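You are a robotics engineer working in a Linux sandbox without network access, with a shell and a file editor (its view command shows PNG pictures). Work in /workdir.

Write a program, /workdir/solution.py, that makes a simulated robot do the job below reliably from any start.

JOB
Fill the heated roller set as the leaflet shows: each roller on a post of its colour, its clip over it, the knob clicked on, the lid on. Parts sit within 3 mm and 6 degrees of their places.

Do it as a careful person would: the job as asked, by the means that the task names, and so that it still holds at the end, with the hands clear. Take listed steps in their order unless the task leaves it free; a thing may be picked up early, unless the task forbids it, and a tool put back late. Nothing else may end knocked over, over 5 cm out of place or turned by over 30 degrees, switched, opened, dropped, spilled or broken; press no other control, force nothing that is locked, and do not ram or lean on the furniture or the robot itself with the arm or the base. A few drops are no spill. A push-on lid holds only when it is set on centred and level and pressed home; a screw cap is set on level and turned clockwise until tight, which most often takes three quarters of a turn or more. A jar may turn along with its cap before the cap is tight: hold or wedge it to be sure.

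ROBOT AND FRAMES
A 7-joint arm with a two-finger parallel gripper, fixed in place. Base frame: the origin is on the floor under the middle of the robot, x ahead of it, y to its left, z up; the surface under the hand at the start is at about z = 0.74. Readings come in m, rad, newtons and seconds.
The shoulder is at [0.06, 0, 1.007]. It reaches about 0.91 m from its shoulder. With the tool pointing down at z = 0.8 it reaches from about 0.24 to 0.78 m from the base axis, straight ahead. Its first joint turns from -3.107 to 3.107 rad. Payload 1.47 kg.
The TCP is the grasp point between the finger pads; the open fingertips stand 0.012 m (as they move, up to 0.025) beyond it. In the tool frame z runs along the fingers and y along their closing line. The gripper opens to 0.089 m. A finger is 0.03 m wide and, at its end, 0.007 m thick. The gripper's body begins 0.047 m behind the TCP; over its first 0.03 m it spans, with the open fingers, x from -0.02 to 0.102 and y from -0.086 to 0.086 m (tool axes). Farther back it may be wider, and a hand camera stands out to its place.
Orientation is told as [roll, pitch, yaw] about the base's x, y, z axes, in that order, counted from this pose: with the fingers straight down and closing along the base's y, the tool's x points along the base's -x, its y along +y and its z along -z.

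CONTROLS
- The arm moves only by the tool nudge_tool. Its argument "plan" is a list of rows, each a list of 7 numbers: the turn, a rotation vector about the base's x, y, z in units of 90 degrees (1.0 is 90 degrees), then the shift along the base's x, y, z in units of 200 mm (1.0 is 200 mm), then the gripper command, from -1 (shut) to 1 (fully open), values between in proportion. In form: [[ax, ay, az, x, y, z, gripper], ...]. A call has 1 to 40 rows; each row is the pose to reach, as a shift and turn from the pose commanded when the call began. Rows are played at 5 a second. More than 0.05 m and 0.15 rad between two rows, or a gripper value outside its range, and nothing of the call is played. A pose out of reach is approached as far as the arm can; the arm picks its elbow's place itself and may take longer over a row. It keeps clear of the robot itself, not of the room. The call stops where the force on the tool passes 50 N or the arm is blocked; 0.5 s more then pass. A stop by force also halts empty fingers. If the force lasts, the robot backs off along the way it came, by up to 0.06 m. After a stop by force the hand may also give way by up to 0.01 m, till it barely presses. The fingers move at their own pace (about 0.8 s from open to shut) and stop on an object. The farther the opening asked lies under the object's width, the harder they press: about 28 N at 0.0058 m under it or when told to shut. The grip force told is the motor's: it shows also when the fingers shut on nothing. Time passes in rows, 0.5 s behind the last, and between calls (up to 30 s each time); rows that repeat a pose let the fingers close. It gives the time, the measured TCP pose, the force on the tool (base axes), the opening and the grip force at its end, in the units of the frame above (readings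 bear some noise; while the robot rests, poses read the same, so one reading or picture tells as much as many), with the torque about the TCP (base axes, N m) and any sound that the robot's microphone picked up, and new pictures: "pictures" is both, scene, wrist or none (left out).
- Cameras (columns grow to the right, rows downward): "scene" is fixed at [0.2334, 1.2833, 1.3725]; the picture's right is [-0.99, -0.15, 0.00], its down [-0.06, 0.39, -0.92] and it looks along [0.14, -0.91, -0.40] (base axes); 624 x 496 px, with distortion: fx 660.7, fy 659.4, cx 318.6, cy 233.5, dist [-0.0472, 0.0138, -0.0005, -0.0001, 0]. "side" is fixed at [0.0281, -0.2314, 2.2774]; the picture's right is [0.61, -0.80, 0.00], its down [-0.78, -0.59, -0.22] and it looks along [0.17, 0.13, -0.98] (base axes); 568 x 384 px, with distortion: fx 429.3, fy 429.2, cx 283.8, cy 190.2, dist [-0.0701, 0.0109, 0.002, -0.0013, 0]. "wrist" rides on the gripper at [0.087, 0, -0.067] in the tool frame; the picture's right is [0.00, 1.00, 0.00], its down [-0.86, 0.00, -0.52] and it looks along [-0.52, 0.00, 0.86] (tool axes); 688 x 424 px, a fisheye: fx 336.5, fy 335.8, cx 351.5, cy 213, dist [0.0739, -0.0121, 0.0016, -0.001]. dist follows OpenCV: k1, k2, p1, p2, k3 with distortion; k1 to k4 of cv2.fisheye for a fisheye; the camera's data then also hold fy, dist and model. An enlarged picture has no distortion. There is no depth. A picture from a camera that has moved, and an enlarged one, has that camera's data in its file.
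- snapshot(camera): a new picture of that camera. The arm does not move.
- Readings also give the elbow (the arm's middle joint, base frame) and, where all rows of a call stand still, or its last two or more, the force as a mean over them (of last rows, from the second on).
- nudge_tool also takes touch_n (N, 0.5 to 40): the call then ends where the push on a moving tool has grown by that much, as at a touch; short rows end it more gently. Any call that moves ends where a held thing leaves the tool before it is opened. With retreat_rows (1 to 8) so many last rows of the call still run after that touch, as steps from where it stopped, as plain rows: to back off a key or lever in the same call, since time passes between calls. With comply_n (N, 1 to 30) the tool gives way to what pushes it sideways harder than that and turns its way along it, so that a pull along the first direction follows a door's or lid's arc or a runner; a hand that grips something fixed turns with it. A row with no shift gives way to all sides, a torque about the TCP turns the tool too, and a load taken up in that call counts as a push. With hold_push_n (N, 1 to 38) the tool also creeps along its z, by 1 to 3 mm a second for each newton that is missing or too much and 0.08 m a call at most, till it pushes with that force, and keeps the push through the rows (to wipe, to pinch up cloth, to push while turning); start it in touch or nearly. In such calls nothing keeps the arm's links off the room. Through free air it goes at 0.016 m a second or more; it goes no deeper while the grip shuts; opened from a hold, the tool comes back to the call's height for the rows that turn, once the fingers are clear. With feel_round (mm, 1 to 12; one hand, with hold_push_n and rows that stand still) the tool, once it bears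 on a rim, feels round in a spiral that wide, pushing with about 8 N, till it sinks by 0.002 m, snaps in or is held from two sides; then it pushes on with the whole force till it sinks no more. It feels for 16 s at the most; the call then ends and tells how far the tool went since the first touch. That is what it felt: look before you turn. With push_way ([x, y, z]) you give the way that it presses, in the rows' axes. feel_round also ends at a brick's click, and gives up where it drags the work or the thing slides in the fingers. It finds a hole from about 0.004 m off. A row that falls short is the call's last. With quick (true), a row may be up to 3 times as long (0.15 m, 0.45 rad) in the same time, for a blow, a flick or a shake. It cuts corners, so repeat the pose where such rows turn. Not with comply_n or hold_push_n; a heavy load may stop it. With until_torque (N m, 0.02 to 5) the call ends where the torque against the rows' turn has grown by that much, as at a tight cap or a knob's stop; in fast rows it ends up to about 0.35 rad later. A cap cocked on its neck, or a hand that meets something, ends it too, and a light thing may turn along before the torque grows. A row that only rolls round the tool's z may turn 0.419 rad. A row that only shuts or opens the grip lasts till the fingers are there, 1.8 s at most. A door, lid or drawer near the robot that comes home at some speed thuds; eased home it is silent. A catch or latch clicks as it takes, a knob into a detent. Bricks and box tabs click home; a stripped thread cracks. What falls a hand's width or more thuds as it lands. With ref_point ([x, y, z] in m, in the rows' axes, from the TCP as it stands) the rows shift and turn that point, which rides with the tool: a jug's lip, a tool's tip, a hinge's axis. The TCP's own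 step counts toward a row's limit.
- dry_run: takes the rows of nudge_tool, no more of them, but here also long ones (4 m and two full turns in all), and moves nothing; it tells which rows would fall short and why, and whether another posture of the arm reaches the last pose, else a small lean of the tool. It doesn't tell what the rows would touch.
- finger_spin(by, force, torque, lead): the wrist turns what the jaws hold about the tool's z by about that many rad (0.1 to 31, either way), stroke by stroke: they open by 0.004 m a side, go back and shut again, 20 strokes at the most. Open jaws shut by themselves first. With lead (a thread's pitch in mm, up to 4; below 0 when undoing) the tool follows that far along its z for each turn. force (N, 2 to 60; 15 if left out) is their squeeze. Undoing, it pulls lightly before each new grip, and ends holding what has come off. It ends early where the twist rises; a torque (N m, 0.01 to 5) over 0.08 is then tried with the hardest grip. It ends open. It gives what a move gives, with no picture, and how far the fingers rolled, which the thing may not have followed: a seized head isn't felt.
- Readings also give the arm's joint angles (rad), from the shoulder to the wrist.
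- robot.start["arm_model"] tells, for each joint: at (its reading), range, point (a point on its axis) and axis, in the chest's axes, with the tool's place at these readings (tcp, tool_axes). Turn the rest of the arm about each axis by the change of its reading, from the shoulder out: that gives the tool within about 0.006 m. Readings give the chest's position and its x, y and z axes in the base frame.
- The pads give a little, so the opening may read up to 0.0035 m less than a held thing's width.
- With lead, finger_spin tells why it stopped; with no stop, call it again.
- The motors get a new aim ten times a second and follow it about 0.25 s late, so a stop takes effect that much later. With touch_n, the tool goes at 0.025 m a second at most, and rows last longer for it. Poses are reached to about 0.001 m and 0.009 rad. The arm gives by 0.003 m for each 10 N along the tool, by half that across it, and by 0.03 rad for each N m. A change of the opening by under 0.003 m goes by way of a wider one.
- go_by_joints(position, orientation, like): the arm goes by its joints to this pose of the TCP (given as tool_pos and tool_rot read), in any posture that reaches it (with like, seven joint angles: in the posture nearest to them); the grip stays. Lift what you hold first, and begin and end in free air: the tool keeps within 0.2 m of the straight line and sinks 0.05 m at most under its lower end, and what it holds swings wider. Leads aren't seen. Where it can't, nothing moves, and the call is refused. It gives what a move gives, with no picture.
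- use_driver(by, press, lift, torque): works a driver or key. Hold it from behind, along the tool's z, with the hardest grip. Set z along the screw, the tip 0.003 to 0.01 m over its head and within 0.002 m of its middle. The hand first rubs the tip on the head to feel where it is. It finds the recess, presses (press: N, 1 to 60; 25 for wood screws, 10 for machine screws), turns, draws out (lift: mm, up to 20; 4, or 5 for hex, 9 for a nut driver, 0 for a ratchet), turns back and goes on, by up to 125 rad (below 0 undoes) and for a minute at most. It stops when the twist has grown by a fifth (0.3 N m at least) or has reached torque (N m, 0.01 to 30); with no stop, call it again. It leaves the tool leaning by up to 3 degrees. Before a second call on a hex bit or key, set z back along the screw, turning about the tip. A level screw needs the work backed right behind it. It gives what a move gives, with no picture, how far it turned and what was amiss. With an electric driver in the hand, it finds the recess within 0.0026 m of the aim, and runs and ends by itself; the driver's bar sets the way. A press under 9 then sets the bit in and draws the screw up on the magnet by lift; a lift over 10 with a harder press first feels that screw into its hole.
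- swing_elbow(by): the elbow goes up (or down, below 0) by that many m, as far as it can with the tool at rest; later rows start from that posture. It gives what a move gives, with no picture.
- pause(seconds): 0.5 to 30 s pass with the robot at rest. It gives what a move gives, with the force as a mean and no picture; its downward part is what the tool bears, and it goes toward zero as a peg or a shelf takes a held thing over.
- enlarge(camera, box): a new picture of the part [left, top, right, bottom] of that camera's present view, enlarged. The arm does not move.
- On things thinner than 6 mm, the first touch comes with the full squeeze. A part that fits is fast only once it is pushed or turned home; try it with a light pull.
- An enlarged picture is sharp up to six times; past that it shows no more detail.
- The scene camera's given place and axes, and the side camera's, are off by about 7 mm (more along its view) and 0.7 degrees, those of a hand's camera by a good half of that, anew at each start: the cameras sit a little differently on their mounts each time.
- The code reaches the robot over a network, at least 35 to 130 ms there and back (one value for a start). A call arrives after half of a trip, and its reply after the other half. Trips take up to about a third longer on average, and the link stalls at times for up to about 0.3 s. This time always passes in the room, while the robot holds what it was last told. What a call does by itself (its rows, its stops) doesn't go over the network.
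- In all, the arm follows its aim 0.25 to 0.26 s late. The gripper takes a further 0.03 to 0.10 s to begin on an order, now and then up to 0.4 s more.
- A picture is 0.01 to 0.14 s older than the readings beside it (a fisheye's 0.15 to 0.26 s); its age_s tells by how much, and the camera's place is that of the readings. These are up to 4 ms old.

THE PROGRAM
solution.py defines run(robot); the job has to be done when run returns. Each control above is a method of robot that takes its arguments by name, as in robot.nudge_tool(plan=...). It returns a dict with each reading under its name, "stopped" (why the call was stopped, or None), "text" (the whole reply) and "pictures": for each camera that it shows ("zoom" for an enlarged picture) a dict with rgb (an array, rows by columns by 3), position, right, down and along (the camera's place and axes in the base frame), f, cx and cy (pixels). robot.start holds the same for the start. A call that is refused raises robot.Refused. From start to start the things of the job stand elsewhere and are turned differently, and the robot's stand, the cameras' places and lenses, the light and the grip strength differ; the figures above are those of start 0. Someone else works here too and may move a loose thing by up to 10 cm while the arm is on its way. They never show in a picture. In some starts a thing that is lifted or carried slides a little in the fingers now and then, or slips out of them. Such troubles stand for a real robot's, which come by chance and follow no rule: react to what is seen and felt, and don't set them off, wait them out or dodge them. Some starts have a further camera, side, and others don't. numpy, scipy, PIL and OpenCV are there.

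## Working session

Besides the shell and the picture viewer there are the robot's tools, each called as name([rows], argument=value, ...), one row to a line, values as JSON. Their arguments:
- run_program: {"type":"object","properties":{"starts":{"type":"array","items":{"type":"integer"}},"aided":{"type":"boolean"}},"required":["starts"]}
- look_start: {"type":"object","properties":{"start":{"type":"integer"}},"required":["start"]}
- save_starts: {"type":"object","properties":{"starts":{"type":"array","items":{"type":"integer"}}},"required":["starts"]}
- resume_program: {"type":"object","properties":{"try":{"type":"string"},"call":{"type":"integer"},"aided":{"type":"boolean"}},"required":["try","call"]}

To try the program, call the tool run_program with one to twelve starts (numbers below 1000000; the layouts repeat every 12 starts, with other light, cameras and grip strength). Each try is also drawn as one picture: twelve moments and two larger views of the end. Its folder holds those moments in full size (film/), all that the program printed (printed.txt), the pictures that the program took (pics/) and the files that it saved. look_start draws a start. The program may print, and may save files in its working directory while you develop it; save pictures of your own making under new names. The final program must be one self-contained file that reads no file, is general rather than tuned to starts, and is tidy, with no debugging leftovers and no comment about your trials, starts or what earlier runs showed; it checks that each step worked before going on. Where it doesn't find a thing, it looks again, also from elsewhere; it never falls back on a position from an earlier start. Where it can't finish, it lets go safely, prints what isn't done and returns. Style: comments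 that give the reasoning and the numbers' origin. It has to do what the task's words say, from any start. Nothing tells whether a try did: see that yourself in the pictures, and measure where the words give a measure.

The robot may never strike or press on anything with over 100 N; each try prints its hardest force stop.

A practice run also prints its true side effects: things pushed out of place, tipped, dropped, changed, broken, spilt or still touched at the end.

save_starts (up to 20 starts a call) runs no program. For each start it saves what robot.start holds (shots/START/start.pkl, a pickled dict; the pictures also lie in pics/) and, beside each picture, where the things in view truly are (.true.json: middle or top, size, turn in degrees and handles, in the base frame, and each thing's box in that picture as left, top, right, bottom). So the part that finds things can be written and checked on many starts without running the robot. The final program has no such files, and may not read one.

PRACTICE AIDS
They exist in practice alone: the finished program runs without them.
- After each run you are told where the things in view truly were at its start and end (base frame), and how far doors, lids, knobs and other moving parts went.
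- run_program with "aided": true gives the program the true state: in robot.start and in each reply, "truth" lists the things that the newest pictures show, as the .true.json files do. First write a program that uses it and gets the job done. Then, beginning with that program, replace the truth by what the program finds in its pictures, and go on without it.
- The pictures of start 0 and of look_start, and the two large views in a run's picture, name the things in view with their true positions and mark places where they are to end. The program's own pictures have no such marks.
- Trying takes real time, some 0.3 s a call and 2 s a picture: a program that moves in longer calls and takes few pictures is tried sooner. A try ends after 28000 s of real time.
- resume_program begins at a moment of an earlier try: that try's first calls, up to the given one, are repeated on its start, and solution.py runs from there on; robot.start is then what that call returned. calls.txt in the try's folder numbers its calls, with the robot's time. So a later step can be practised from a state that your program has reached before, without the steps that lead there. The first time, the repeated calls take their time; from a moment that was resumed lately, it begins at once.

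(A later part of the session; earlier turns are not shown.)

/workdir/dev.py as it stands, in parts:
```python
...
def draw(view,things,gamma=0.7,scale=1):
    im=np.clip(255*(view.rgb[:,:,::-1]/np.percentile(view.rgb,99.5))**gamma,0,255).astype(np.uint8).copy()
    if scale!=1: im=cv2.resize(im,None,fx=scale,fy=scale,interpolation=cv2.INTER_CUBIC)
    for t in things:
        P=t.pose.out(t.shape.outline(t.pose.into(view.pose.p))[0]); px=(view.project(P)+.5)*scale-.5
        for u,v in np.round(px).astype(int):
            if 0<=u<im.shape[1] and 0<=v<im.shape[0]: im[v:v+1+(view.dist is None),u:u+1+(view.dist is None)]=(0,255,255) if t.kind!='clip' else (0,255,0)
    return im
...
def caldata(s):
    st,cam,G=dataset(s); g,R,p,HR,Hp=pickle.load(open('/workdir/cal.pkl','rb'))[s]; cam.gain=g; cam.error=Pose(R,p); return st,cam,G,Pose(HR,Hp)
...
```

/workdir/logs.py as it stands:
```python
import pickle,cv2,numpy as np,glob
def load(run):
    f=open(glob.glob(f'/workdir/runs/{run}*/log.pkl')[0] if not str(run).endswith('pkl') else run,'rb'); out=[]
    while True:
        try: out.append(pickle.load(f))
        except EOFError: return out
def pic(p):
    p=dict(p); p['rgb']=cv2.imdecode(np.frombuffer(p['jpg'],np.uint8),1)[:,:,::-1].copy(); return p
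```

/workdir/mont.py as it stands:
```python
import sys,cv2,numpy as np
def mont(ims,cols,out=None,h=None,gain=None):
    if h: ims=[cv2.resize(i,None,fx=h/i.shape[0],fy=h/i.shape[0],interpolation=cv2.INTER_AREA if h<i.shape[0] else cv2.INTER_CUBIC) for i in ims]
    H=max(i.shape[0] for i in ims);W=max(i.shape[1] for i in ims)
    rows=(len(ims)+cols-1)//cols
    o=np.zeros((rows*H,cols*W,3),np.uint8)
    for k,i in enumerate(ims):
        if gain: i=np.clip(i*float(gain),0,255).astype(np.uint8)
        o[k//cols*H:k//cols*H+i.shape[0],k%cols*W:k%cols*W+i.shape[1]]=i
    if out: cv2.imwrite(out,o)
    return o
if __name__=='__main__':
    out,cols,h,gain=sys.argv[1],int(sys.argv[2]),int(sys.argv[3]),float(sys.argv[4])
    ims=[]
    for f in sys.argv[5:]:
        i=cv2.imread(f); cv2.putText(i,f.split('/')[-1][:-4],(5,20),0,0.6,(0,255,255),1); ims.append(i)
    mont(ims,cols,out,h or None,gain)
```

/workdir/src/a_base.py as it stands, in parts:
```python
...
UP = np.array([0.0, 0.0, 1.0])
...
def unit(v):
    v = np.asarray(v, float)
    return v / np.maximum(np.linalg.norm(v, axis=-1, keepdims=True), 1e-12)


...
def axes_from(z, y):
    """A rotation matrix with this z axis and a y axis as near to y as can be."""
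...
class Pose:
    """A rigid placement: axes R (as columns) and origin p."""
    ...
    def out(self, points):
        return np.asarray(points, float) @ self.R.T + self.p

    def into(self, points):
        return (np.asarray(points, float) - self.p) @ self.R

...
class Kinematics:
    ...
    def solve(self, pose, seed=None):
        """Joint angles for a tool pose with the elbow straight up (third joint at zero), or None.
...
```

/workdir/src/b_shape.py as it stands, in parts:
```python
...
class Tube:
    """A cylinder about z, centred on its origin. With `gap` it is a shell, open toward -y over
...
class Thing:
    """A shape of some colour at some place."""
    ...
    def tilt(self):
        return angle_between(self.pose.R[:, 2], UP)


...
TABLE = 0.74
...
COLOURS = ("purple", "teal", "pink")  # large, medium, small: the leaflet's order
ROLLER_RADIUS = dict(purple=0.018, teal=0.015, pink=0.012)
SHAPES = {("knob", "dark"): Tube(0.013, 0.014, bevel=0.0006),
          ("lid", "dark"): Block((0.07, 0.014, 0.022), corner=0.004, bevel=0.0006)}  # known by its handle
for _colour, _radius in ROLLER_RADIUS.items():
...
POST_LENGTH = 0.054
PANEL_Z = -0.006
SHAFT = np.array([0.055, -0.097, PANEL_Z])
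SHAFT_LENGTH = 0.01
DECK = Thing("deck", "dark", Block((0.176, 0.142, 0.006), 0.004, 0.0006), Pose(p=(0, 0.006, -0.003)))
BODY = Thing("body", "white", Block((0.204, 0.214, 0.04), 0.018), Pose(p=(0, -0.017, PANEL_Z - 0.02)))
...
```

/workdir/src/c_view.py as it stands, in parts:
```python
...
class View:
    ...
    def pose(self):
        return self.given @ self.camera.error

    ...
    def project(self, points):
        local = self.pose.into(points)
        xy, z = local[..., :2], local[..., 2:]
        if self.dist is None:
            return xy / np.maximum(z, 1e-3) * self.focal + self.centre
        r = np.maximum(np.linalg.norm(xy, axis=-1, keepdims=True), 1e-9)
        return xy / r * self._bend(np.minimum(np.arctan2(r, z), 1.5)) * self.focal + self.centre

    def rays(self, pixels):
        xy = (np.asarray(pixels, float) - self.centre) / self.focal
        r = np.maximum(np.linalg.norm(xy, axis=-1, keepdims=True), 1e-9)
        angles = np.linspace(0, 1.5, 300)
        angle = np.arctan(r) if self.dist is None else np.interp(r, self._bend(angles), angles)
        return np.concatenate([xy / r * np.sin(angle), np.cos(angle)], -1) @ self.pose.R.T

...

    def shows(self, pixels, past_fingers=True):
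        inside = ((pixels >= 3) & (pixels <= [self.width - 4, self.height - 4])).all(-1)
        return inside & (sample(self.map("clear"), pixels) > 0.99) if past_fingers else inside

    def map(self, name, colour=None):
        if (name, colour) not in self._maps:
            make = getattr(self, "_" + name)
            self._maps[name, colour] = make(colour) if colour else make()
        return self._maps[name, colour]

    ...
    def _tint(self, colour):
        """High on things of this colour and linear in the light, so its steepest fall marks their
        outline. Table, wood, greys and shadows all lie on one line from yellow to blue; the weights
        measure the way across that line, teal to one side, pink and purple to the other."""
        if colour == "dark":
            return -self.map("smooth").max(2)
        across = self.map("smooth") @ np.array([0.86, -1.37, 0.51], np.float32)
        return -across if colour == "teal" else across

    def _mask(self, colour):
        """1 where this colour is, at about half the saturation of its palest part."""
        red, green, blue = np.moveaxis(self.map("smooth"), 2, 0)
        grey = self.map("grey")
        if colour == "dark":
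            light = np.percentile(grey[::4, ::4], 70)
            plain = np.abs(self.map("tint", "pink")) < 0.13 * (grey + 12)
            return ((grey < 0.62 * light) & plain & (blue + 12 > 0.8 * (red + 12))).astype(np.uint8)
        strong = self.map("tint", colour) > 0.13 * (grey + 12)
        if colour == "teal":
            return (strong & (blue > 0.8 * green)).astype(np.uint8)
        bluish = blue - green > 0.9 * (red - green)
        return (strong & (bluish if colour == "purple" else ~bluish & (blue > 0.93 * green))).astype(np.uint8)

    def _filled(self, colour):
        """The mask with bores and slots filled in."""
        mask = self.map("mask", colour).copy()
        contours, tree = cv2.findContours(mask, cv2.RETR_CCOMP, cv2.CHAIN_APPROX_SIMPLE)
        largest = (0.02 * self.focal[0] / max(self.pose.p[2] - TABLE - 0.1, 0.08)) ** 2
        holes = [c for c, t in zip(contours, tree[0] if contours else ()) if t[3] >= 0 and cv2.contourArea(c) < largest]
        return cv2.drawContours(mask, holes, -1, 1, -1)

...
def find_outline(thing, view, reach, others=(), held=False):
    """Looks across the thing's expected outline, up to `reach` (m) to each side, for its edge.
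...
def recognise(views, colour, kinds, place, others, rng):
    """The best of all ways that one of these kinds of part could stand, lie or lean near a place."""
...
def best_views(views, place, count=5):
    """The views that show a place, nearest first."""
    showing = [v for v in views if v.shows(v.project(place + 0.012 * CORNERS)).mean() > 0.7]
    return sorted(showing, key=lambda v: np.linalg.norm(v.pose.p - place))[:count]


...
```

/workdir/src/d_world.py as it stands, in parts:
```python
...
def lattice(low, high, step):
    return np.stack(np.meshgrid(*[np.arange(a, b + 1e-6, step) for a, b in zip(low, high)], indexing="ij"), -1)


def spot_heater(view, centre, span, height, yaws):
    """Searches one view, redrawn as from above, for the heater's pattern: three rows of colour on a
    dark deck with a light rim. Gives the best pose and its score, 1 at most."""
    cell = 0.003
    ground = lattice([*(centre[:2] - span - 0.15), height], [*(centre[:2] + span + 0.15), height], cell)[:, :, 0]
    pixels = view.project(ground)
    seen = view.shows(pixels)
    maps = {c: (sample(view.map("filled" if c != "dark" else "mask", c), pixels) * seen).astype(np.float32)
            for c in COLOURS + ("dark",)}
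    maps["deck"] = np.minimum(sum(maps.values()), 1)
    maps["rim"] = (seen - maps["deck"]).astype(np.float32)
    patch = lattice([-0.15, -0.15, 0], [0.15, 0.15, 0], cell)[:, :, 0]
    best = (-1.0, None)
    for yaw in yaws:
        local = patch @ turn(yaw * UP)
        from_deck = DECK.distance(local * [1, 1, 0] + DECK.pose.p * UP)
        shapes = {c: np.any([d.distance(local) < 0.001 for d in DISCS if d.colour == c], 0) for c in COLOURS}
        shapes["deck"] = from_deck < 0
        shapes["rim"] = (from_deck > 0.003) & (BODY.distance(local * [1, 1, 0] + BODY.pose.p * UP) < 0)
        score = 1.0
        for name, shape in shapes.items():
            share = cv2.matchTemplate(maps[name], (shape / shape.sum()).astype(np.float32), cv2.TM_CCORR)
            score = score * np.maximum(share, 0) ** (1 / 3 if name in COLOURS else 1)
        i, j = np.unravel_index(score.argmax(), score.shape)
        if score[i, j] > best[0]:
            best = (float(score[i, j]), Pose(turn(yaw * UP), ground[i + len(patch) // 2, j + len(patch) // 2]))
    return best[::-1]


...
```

```bash
cd /workdir && cat >> dev.py <<'E'
KN=np.array([(286,-574),(566,-62),(403,-237),(537,79),(668,-56),(502,1),(642,85),(590,140),(641,70),(270,-526),(288,-388),(716,-98)])/1e3
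HN=np.array([(592,-387),(700,132),(560,-366),(853,94),(874,116),(744,131),(791,162),(764,195),(697,195),(596,-488),(590,-445),(819,117)])/1e3
def crop(v,P,h,things=(),scale=4,im=None):
    im=draw(v,things,scale=scale) if im is None else cv2.resize(im,None,fx=scale,fy=scale,interpolation=0)
    c=(v.project(np.array(P))+.5)*scale
    return cv2.getRectSubPix(im,(int(2*h*scale),)*2,(float(round(c[0]))-.5,float(round(c[1]))-.5))
E
cat > t8.py <<'E'
from dev import *
ims=[]
for s in range(12):
    st,cam,G,H=caldata(s); sv=G[0][1]; out=[]
    for P,h,sc in (([*KN[s],0.765],28,3),([*HN[s],0.845],42,2),(H.out([0.03,0.025,0]),0,0)):
        P=np.array(P); vs=best_views(sv,P,4); o=[]
        for v in vs:
            u,w=v.project(P).astype(int); c=v.map('smooth')[w-1:w+2,u-1:u+2].mean((0,1)); g=c.mean()
            o.append([g/np.percentile(v.map('grey'),70),(c[2]-c[0])/(g+12)])
        o=np.array(o); out+=[o[:,0].min().round(2),o[:,0].max().round(2),o[:,1].min().round(2),'|']
        if h: ims+=[crop(v,P,h,scale=sc) for v in (vs+vs)[:3]]
    print(s,*out)
mont(ims,12,'v/a.png')
E
python t8.py
```

```text
0 0.24 0.34 0.11 | 0.27 0.33 0.1 | 0.32 0.37 0.11 |
1 0.33 0.53 0.06 | 0.39 0.58 -0.1 | 0.26 0.55 0.0 |
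2 0.34 0.5 0.09 | 0.6 0.94 -0.13 | 0.31 0.34 0.09 |
3 0.29 0.52 0.08 | 0.22 0.35 0.05 | 0.26 0.33 0.07 |
4 0.28 0.46 0.06 | 0.44 0.6 -0.04 | 0.25 0.39 0.06 |
5 0.43 0.59 0.09 | 0.41 0.47 -0.05 | 0.35 0.42 0.08 |
6 0.35 0.46 0.11 | 0.25 0.34 0.06 | 0.28 0.36 0.12 |
7 0.31 0.38 0.11 | 0.25 0.36 0.09 | 0.29 0.39 0.08 |
8 0.26 0.5 0.06 | 0.26 0.37 0.08 | 0.26 0.37 0.09 |
9 0.29 0.43 0.1 | 0.3 0.38 0.08 | 0.36 0.66 0.07 |
10 0.27 0.37 0.07 | 0.25 0.35 0.07 | 0.27 0.41 0.06 |
11 0.28 0.35 0.11 | 0.23 0.35 0.07 | 0.28 0.44 0.08 |
```

View /workdir/v/a.png

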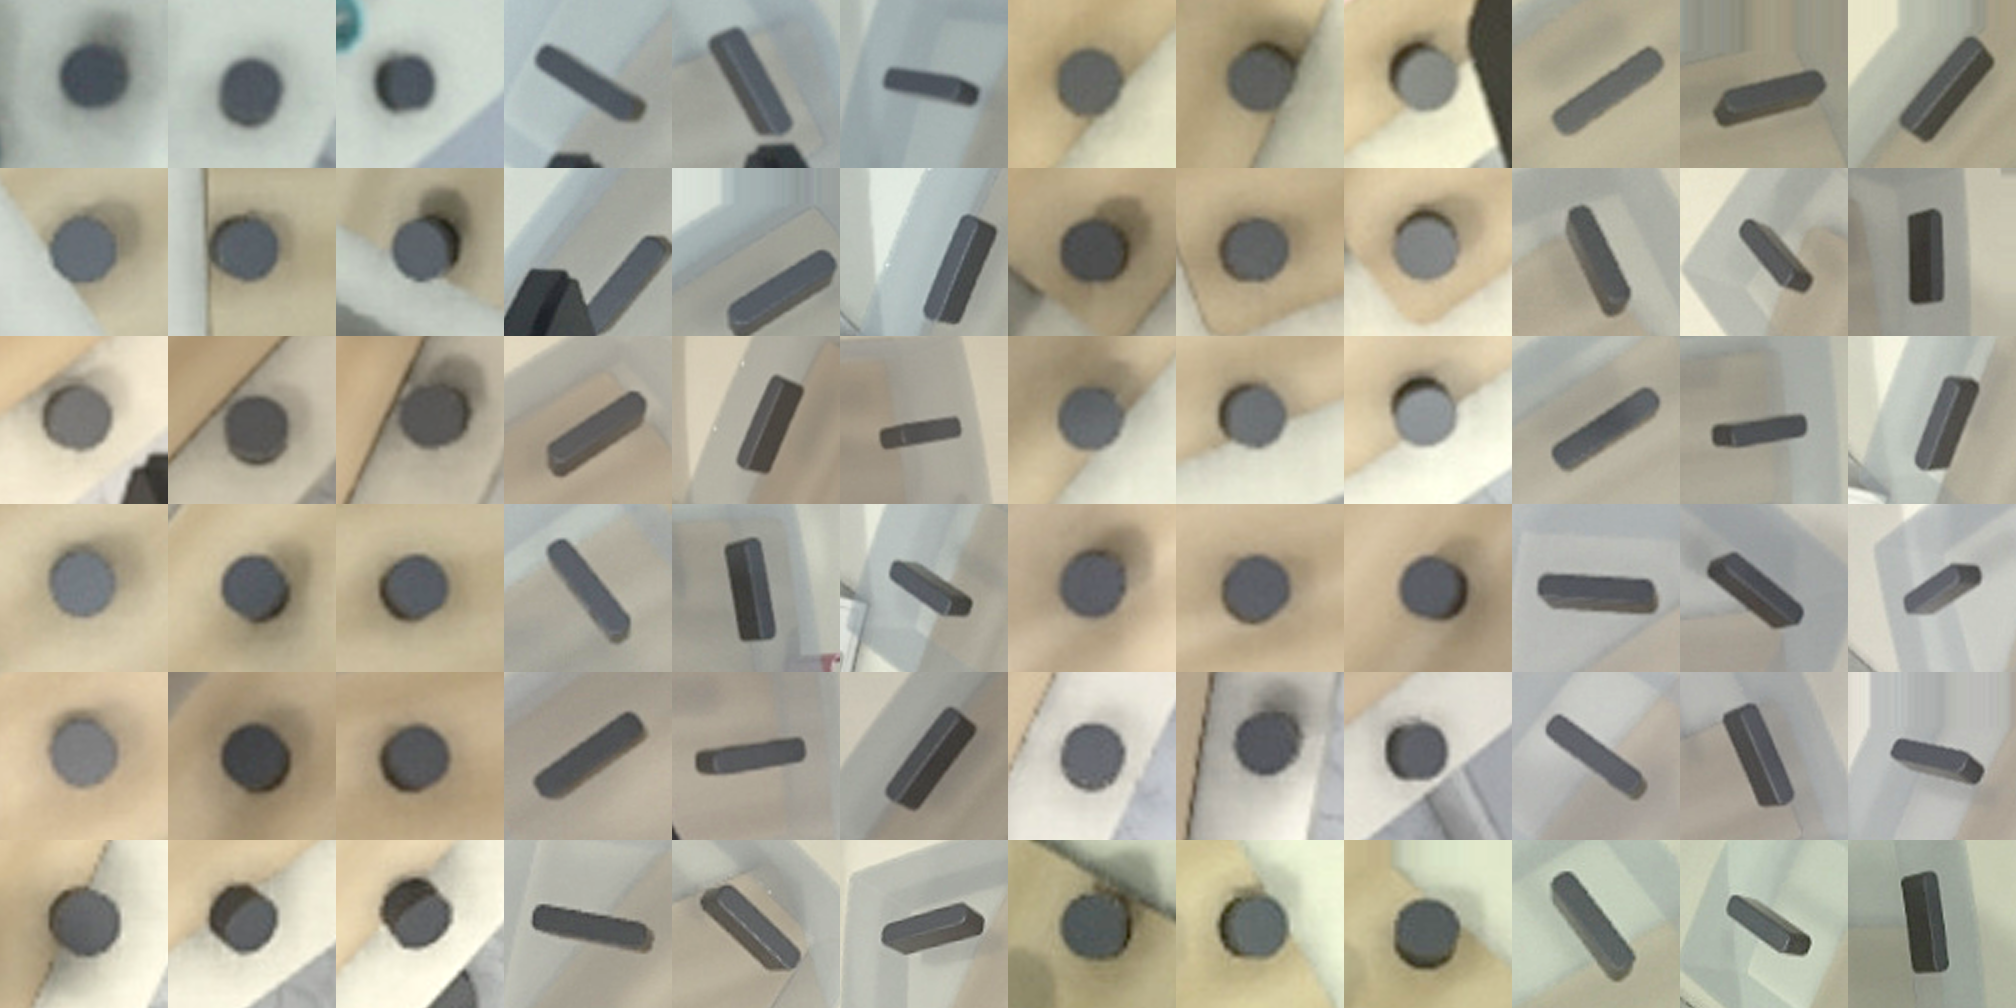

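```bash
cd /workdir && python - <<'E'
s=open('src/c_view.py').read()
s=s.replace('''        if colour == "dark":
            return -self.map("smooth").max(2)
''','''        if colour not in COLOURS:
            return -self.map("smooth")[..., 0]
''')
a=s.index('        if colour == "dark":\n            light'); b=s.index('        strong =')
s=s[:a]+'''        if colour not in COLOURS:
            plain = np.abs(self.map("tint", "pink")) < 0.13 * (grey + 12)
            if colour == "slate":
                return (plain & (red < 0.62 * np.percentile(red[::4, ::4], 80))).astype(np.uint8)
            # Knob and handle are darker than all round them. Unlike a shadow, their sheen is bluish.
            around = ndimage.grey_closing(red, int(self.largest_span(0.045)))
            return (plain & (red < around * np.where(blue > red, 0.74, 0.52))).astype(np.uint8)
'''+s[b:]
s=s.replace('''        largest = (0.02 * self.focal[0] / max(self.pose.p[2] - TABLE - 0.1, 0.08)) ** 2
''','''        largest = self.largest_span(0.02) ** 2
''')
s=s.replace('''    def shows(self''','''    def largest_span(self, length):
        """How many pixels a length can take up on things that stand on the table."""
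        return length * self.focal[0] / max(self.pose.p[2] - TABLE - 0.1, 0.08)

    def shows(self''')
open('src/c_view.py','w').write(s)
s=open('src/d_world.py').read()
s=s.replace('c != "dark" else','c in COLOURS else').replace('("dark",)','("slate",)')
open('src/d_world.py','w').write(s)
s=open('src/b_shape.py').read()
s=s.replace('Thing("deck", "dark"','Thing("deck", "slate"').replace("Tube(0.013, 0.014, bevel","Tube(0.015, 0.018, bevel").replace("(0.07, 0.014, 0.022)","(0.07, 0.016, 0.024)")
s=s.replace("PANEL_Z = -0.006","PANEL_Z = -0.0075").replace("SHAFT_LENGTH = 0.01","SHAFT_LENGTH = 0.008")
open('src/b_shape.py','w').write(s)
E
cat > t8.py <<'E'
from dev import *
def outer(t,views,reach=0.003):
    # linear fit of pose + half-size corrections
    A=[];b=[]
    for v in views:
        P,N,_=find_outline(t,v,reach); L=t.pose.into(P); n=N@t.pose.R
        ex=np.abs(n) if t.kind=='lid' else np.c_[np.hypot(n[:,0],n[:,1]),np.abs(n[:,2])]
        A.append(np.c_[n,np.cross(L,n),ex]); b.append(-((P-v.pose.p)*N).sum(1))
    A=np.concatenate(A);b=np.concatenate(b);w=np.ones(len(b))
    for i in range(5):
        x=np.linalg.solve(A.T*w@A+1e-7*np.eye(A.shape[1]),A.T*w@b); w=1/(1+((A@x-b)/0.0005)**2)
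    return x
if __name__=='__main__':
  ims=[]
  for s in range(12):
    st,cam,G,H=caldata(s); sv=G[0][1]; rng=np.random.default_rng(0)
    for k,P,h,sc in (('knob',[*KN[s],0.756],28,4),('lid',[*HN[s],0.838],38,3)):
        P=np.array(P); vs=best_views(sv,P,6)
        t=recognise(vs,'dark',(k,),P,[],rng); x=outer(t,vs)
        print(s,k,t.pose.p*1e3,round(np.degrees(t.tilt()),1),round(t.match,2),x[2:3]*1e3,x[6:]*2e3,end='  ')
        ims+=[crop(v,P,h,[t],scale=sc) for v in (vs+vs)[1:3]]
    print()
  mont(ims,8,'v/a.png')
E
python t8.py
```

```text
0 knob [ 286.02 -577.12  748.01] 0.0 0.8 [1.25] [-0.3  -1.88]  0 lid [ 594.59 -387.81  837.12] 3.7 0.51 [1.68] [-2.38 -2.33  0.62]  
1 knob [567.69 -61.34 756.34] 0.0 0.8 [0.07] [-0.08 -0.17]  1 lid [697.77 124.31 837.86] 3.6 0.52 [1.18] [-2.19 -1.97  0.76]  
2 knob [ 403.48 -237.06  756.72] 0.0 0.77 [0.08] [ 0.43 -1.  ]  2 lid [ 532.31 -365.55  837.74] 3.3 0.56 [0.8] [-2.11 -1.89  0.37]  
3 knob [538.03  79.54 755.84] 0.0 0.83 [0.22] [ 0.33 -1.7 ]  3 lid [852.23  92.52 836.96] 3.9 0.6 [0.36] [-2.64 -2.05  0.4 ]  
4 knob [668.41 -58.16 748.75] 0.0 0.78 [0.08] [-0.23 -0.13]  4 lid [870.18 108.5  837.69] 3.1 0.61 [0.74] [-2.05 -0.76 -0.66]  
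5 knob [502.85   1.98 756.13] 0.0 0.74 [0.3] [ 0.16 -1.2 ]  5 lid [740.49 124.59 836.96] 3.7 0.59 [1.41] [-2.09 -1.93  0.25]  
6 knob [643.57  85.42 756.84] 0.0 0.82 [0.18] [-0.07 -1.14]  6 lid [791.52 161.83 839.12] 2.0 0.6 [-0.19] [-2.17 -1.46 -0.2 ]  
7 knob [590.9  140.52 756.24] 0.0 0.8 [0.17] [-0.15 -1.21]  7 lid [762.05 196.09 837.49] 2.7 0.68 [-0.19] [-2.39 -1.87  0.25]  
8 knob [641.88  69.92 756.82] 0.0 0.75 [0.24] [-0.2  -1.21]  8 lid [698.03 194.32 837.52] 3.7 0.58 [1.03] [-2.15 -1.49 -0.21]  
9 knob [ 270.44 -530.3   749.06] 0.0 0.8 [0.41] [ 0.08 -1.6 ]  9 lid [ 597.73 -488.12  838.39] 3.3 0.64 [0.62] [-1.87 -1.66  0.21]  
10 knob [ 289.53 -388.8   754.71] 25.7 0.82 [-0.01] [-0.29  0.08]  10 lid [ 589.12 -444.27  837.11] 3.8 0.68 [0.46] [-2.07 -2.07  0.79]  
11 knob [714.97 -97.88 756.99] 0.0 0.82 [0.02] [-0.08 -0.7 ]  11 lid [820.15 119.99 839.41] 2.9 0.65 [-0.27] [-1.96 -1.37  0.26]  
```

View /workdir/v/a.png

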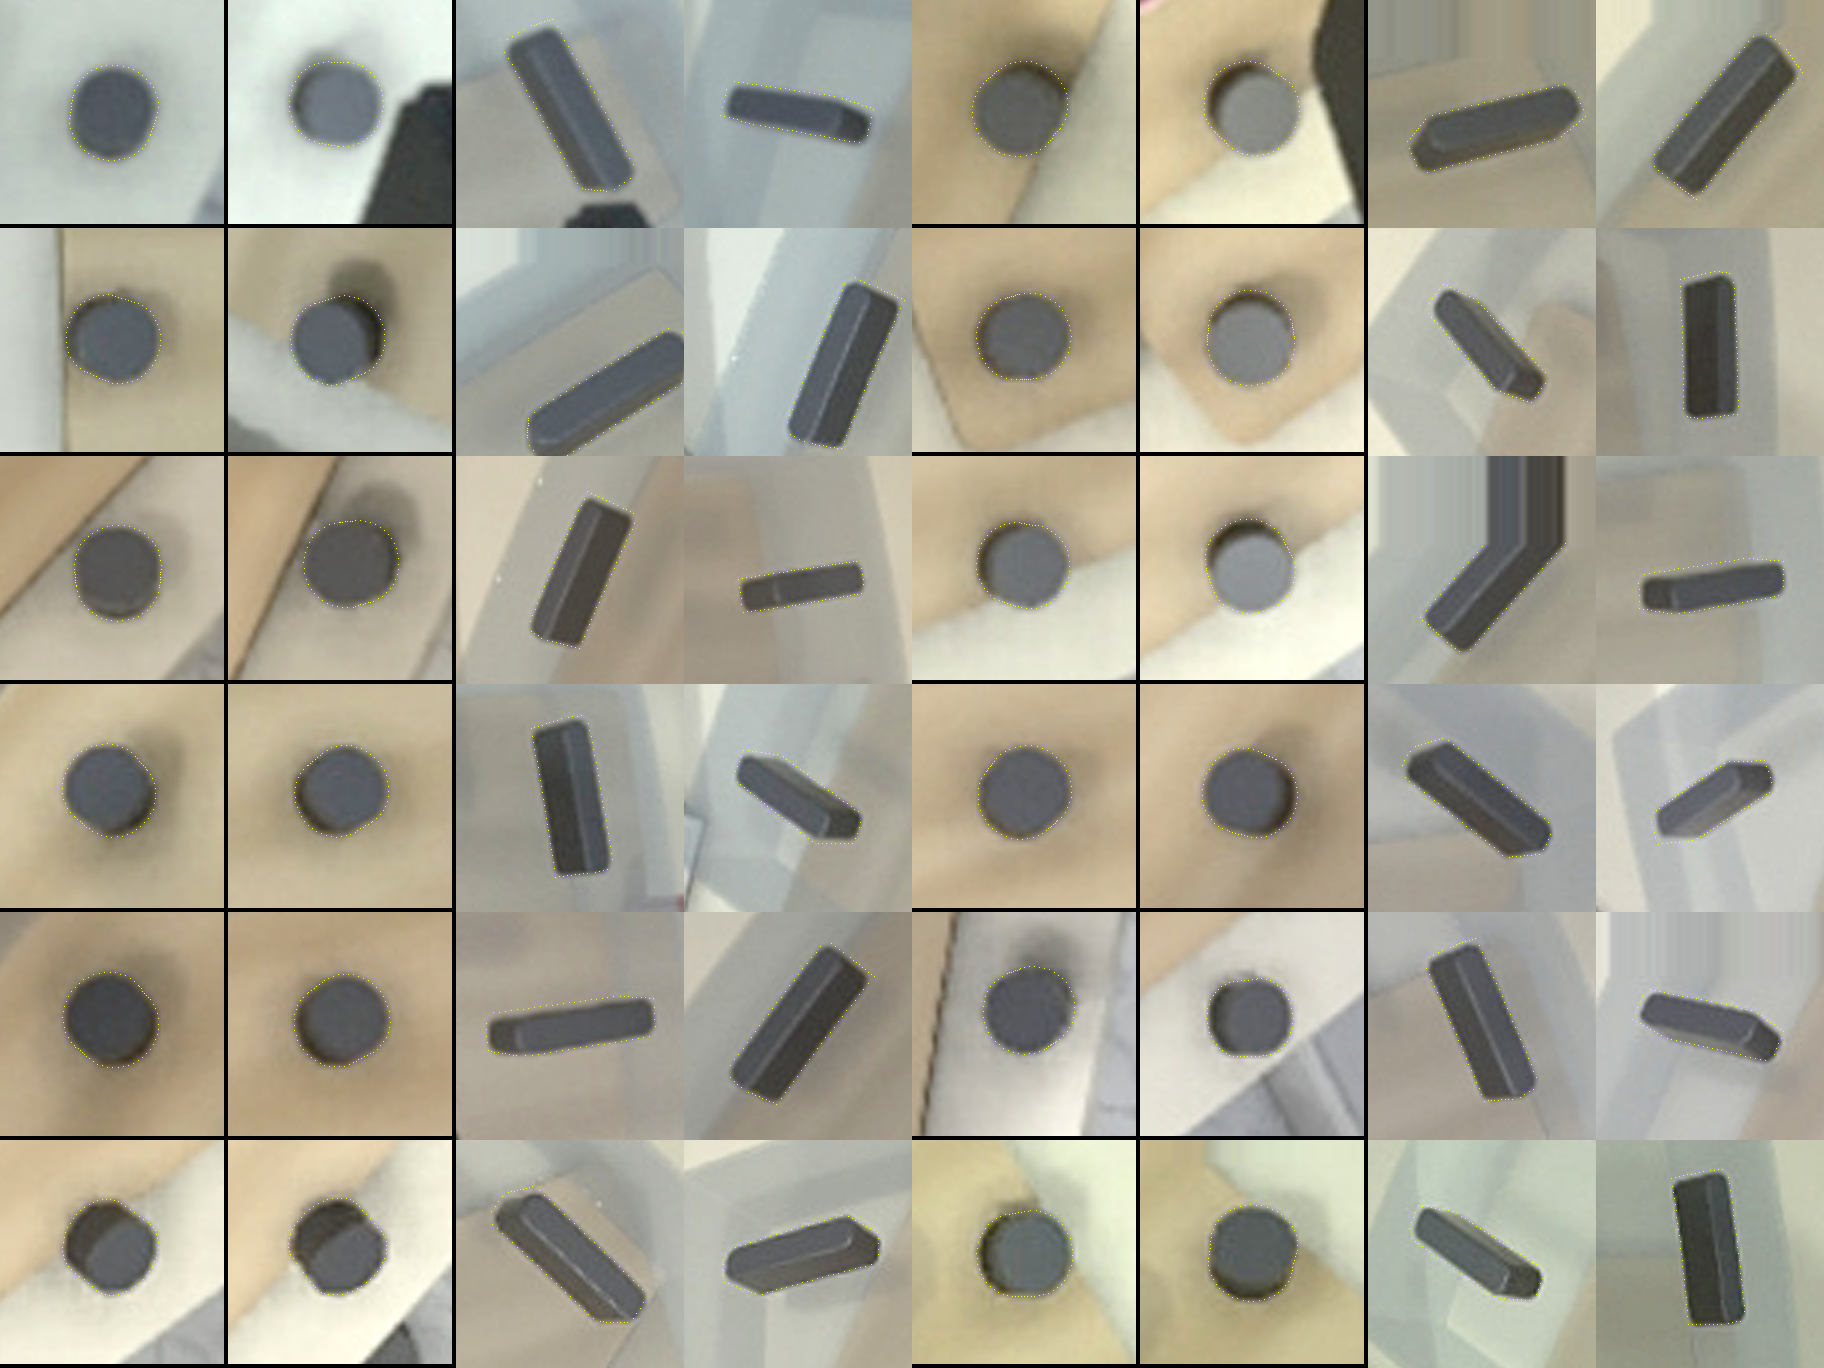

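```bash
cd /workdir && cat >> src/d_world.py <<'E'


# ---------------------------------------------------------------- the rest of the table

def find_leaflet(views, rng):
    """The leaflet stands like a tent. Its print, matched between views, gives points on its sloping
    front. Gives a block for its front and one for its back, or nothing."""
    finder, features = cv2.SIFT_create(1500), []
    for view in views:
        grey = cv2.normalize(cv2.cvtColor(view.rgb, cv2.COLOR_RGB2GRAY), None, 0, 255, cv2.NORM_MINMAX)
        keys, descriptors = finder.detectAndCompute(grey, view.map("clear"))
        if len(keys) > 2:
            features.append((view.pose.p, view.rays([key.pt for key in keys]), descriptors))
    points = [np.empty((0, 3))]
    for i, (eye_a, rays_a, descriptors_a) in enumerate(features):
        for eye_b, rays_b, descriptors_b in features[i + 1:i + 3]:
            in_plane = np.abs(unit(np.cross(rays_a, eye_b - eye_a)) @ rays_b.T) < 0.004
            likeness = unit(descriptors_a) @ unit(descriptors_b).T
            a = np.flatnonzero((likeness * in_plane).max(1) > np.maximum(likeness.max(1) - 0.01, 0.85))
            u, v = rays_a[a], rays_b[(likeness * in_plane)[a].argmax(1)]
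            normal = np.cross(u, v)
            depth = (np.cross(eye_b - eye_a, v) * normal).sum(1) / ((normal ** 2).sum(1) + 1e-9)
            points.append(eye_a + depth[:, None] * u)
    points = np.concatenate(points)
    points = points[(np.abs(points[:, 2] - TABLE - 0.2) < 0.185) & (np.linalg.norm(points[:, :2], axis=1) < 1.3)]
    best = np.zeros(len(points), bool)
    for _ in range(1500 if len(points) > 30 else 0):
        a, b, c = points[rng.choice(len(points), 3, replace=False)]
        normal = unit(np.cross(b - a, c - a))
        on_plane = np.abs((points - a) @ normal) < 0.004
        if 0.1 < abs(normal[2]) < 0.85 and on_plane.sum() > best.sum():
            best = on_plane
    points = points[best]
    if len(points) < 30:
        return []
    points = points[cKDTree(points).query(points, 8)[0][:, -1] < 0.06]
    normal = np.linalg.svd(points - points.mean(0), full_matrices=False)[2][2]
    front = Pose(axes_from(normal * np.sign(normal[2]), UP), points.mean(0))
    return front, points
E
cat > t9.py <<'E'
from dev import *
ims=[]
for s in range(12):
    st,cam,G,H=caldata(s); sv=G[0][1]; rng=np.random.default_rng(0); t0=time.time()
    F,P=find_leaflet(sv,rng); F=Pose(F.R,F.p+F.R[:,1]*(TABLE-F.p[2])/F.R[2,1]); L=F.into(P)
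    print(s,len(P),np.degrees(np.arcsin(F.R[2,2])).round(1),F.p,np.ptp(L[:,0]).round(3),L[:,1].min().round(3),L[:,1].max().round(3),round(time.time()-t0,1))
    if s%3==0:
        F=Pose(F.R,F.out([(L[:,0].min()+L[:,0].max())/2,0,0])); L=F.into(P)
        g=lattice([-0.3,-0.05,0],[0.3,0.4,0],0.001)[:,:,0]; v=best_views(sv[::2],F.out([0,0.2,0]))[0]
        px=v.project(F.out(g)).astype(np.float32); im=cv2.remap(draw(v,[]),px[...,0],px[...,1],1)
        for x,y,_ in L: cv2.circle(im,(int(y*1e3+50),int(x*1e3+300)),2,(0,0,255),-1)
        ims.append(np.rot90(im).copy())
mont(ims,2,'v/a.png')
E
python t9.py; python mont.py v/b.png 2 500 1.3 shots/0/pics/*scene.png shots/4/pics/*scene.png
```

```text
0 428 30.2 [ 0.67 -0.04  0.74] 0.4 0.022 0.302 0.6
1 439 30.2 [0.56 0.48 0.74] 0.401 0.021 0.302 0.6
2 734 30.5 [ 0.69 -0.04  0.74] 0.411 0.016 0.303 0.7
3 354 30.1 [0.6  0.51 0.74] 0.394 0.02 0.271 0.6
4 303 30.2 [0.69 0.46 0.74] 0.411 0.019 0.236 0.7
5 626 30.3 [0.56 0.47 0.74] 0.402 0.021 0.302 0.6
6 346 30.0 [0.64 0.5  0.74] 0.4 0.022 0.262 0.6
7 586 30.1 [0.49 0.5  0.74] 0.4 0.02 0.3 0.6
8 377 30.2 [0.52 0.54 0.74] 0.41 0.022 0.298 0.6
9 821 30.5 [ 0.67 -0.1   0.74] 0.399 0.017 0.302 0.7
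10 740 30.4 [ 0.67 -0.05  0.74] 0.409 0.019 0.298 0.7
11 516 30.3 [0.59 0.41 0.74] 0.4 0.022 0.299 0.7
```

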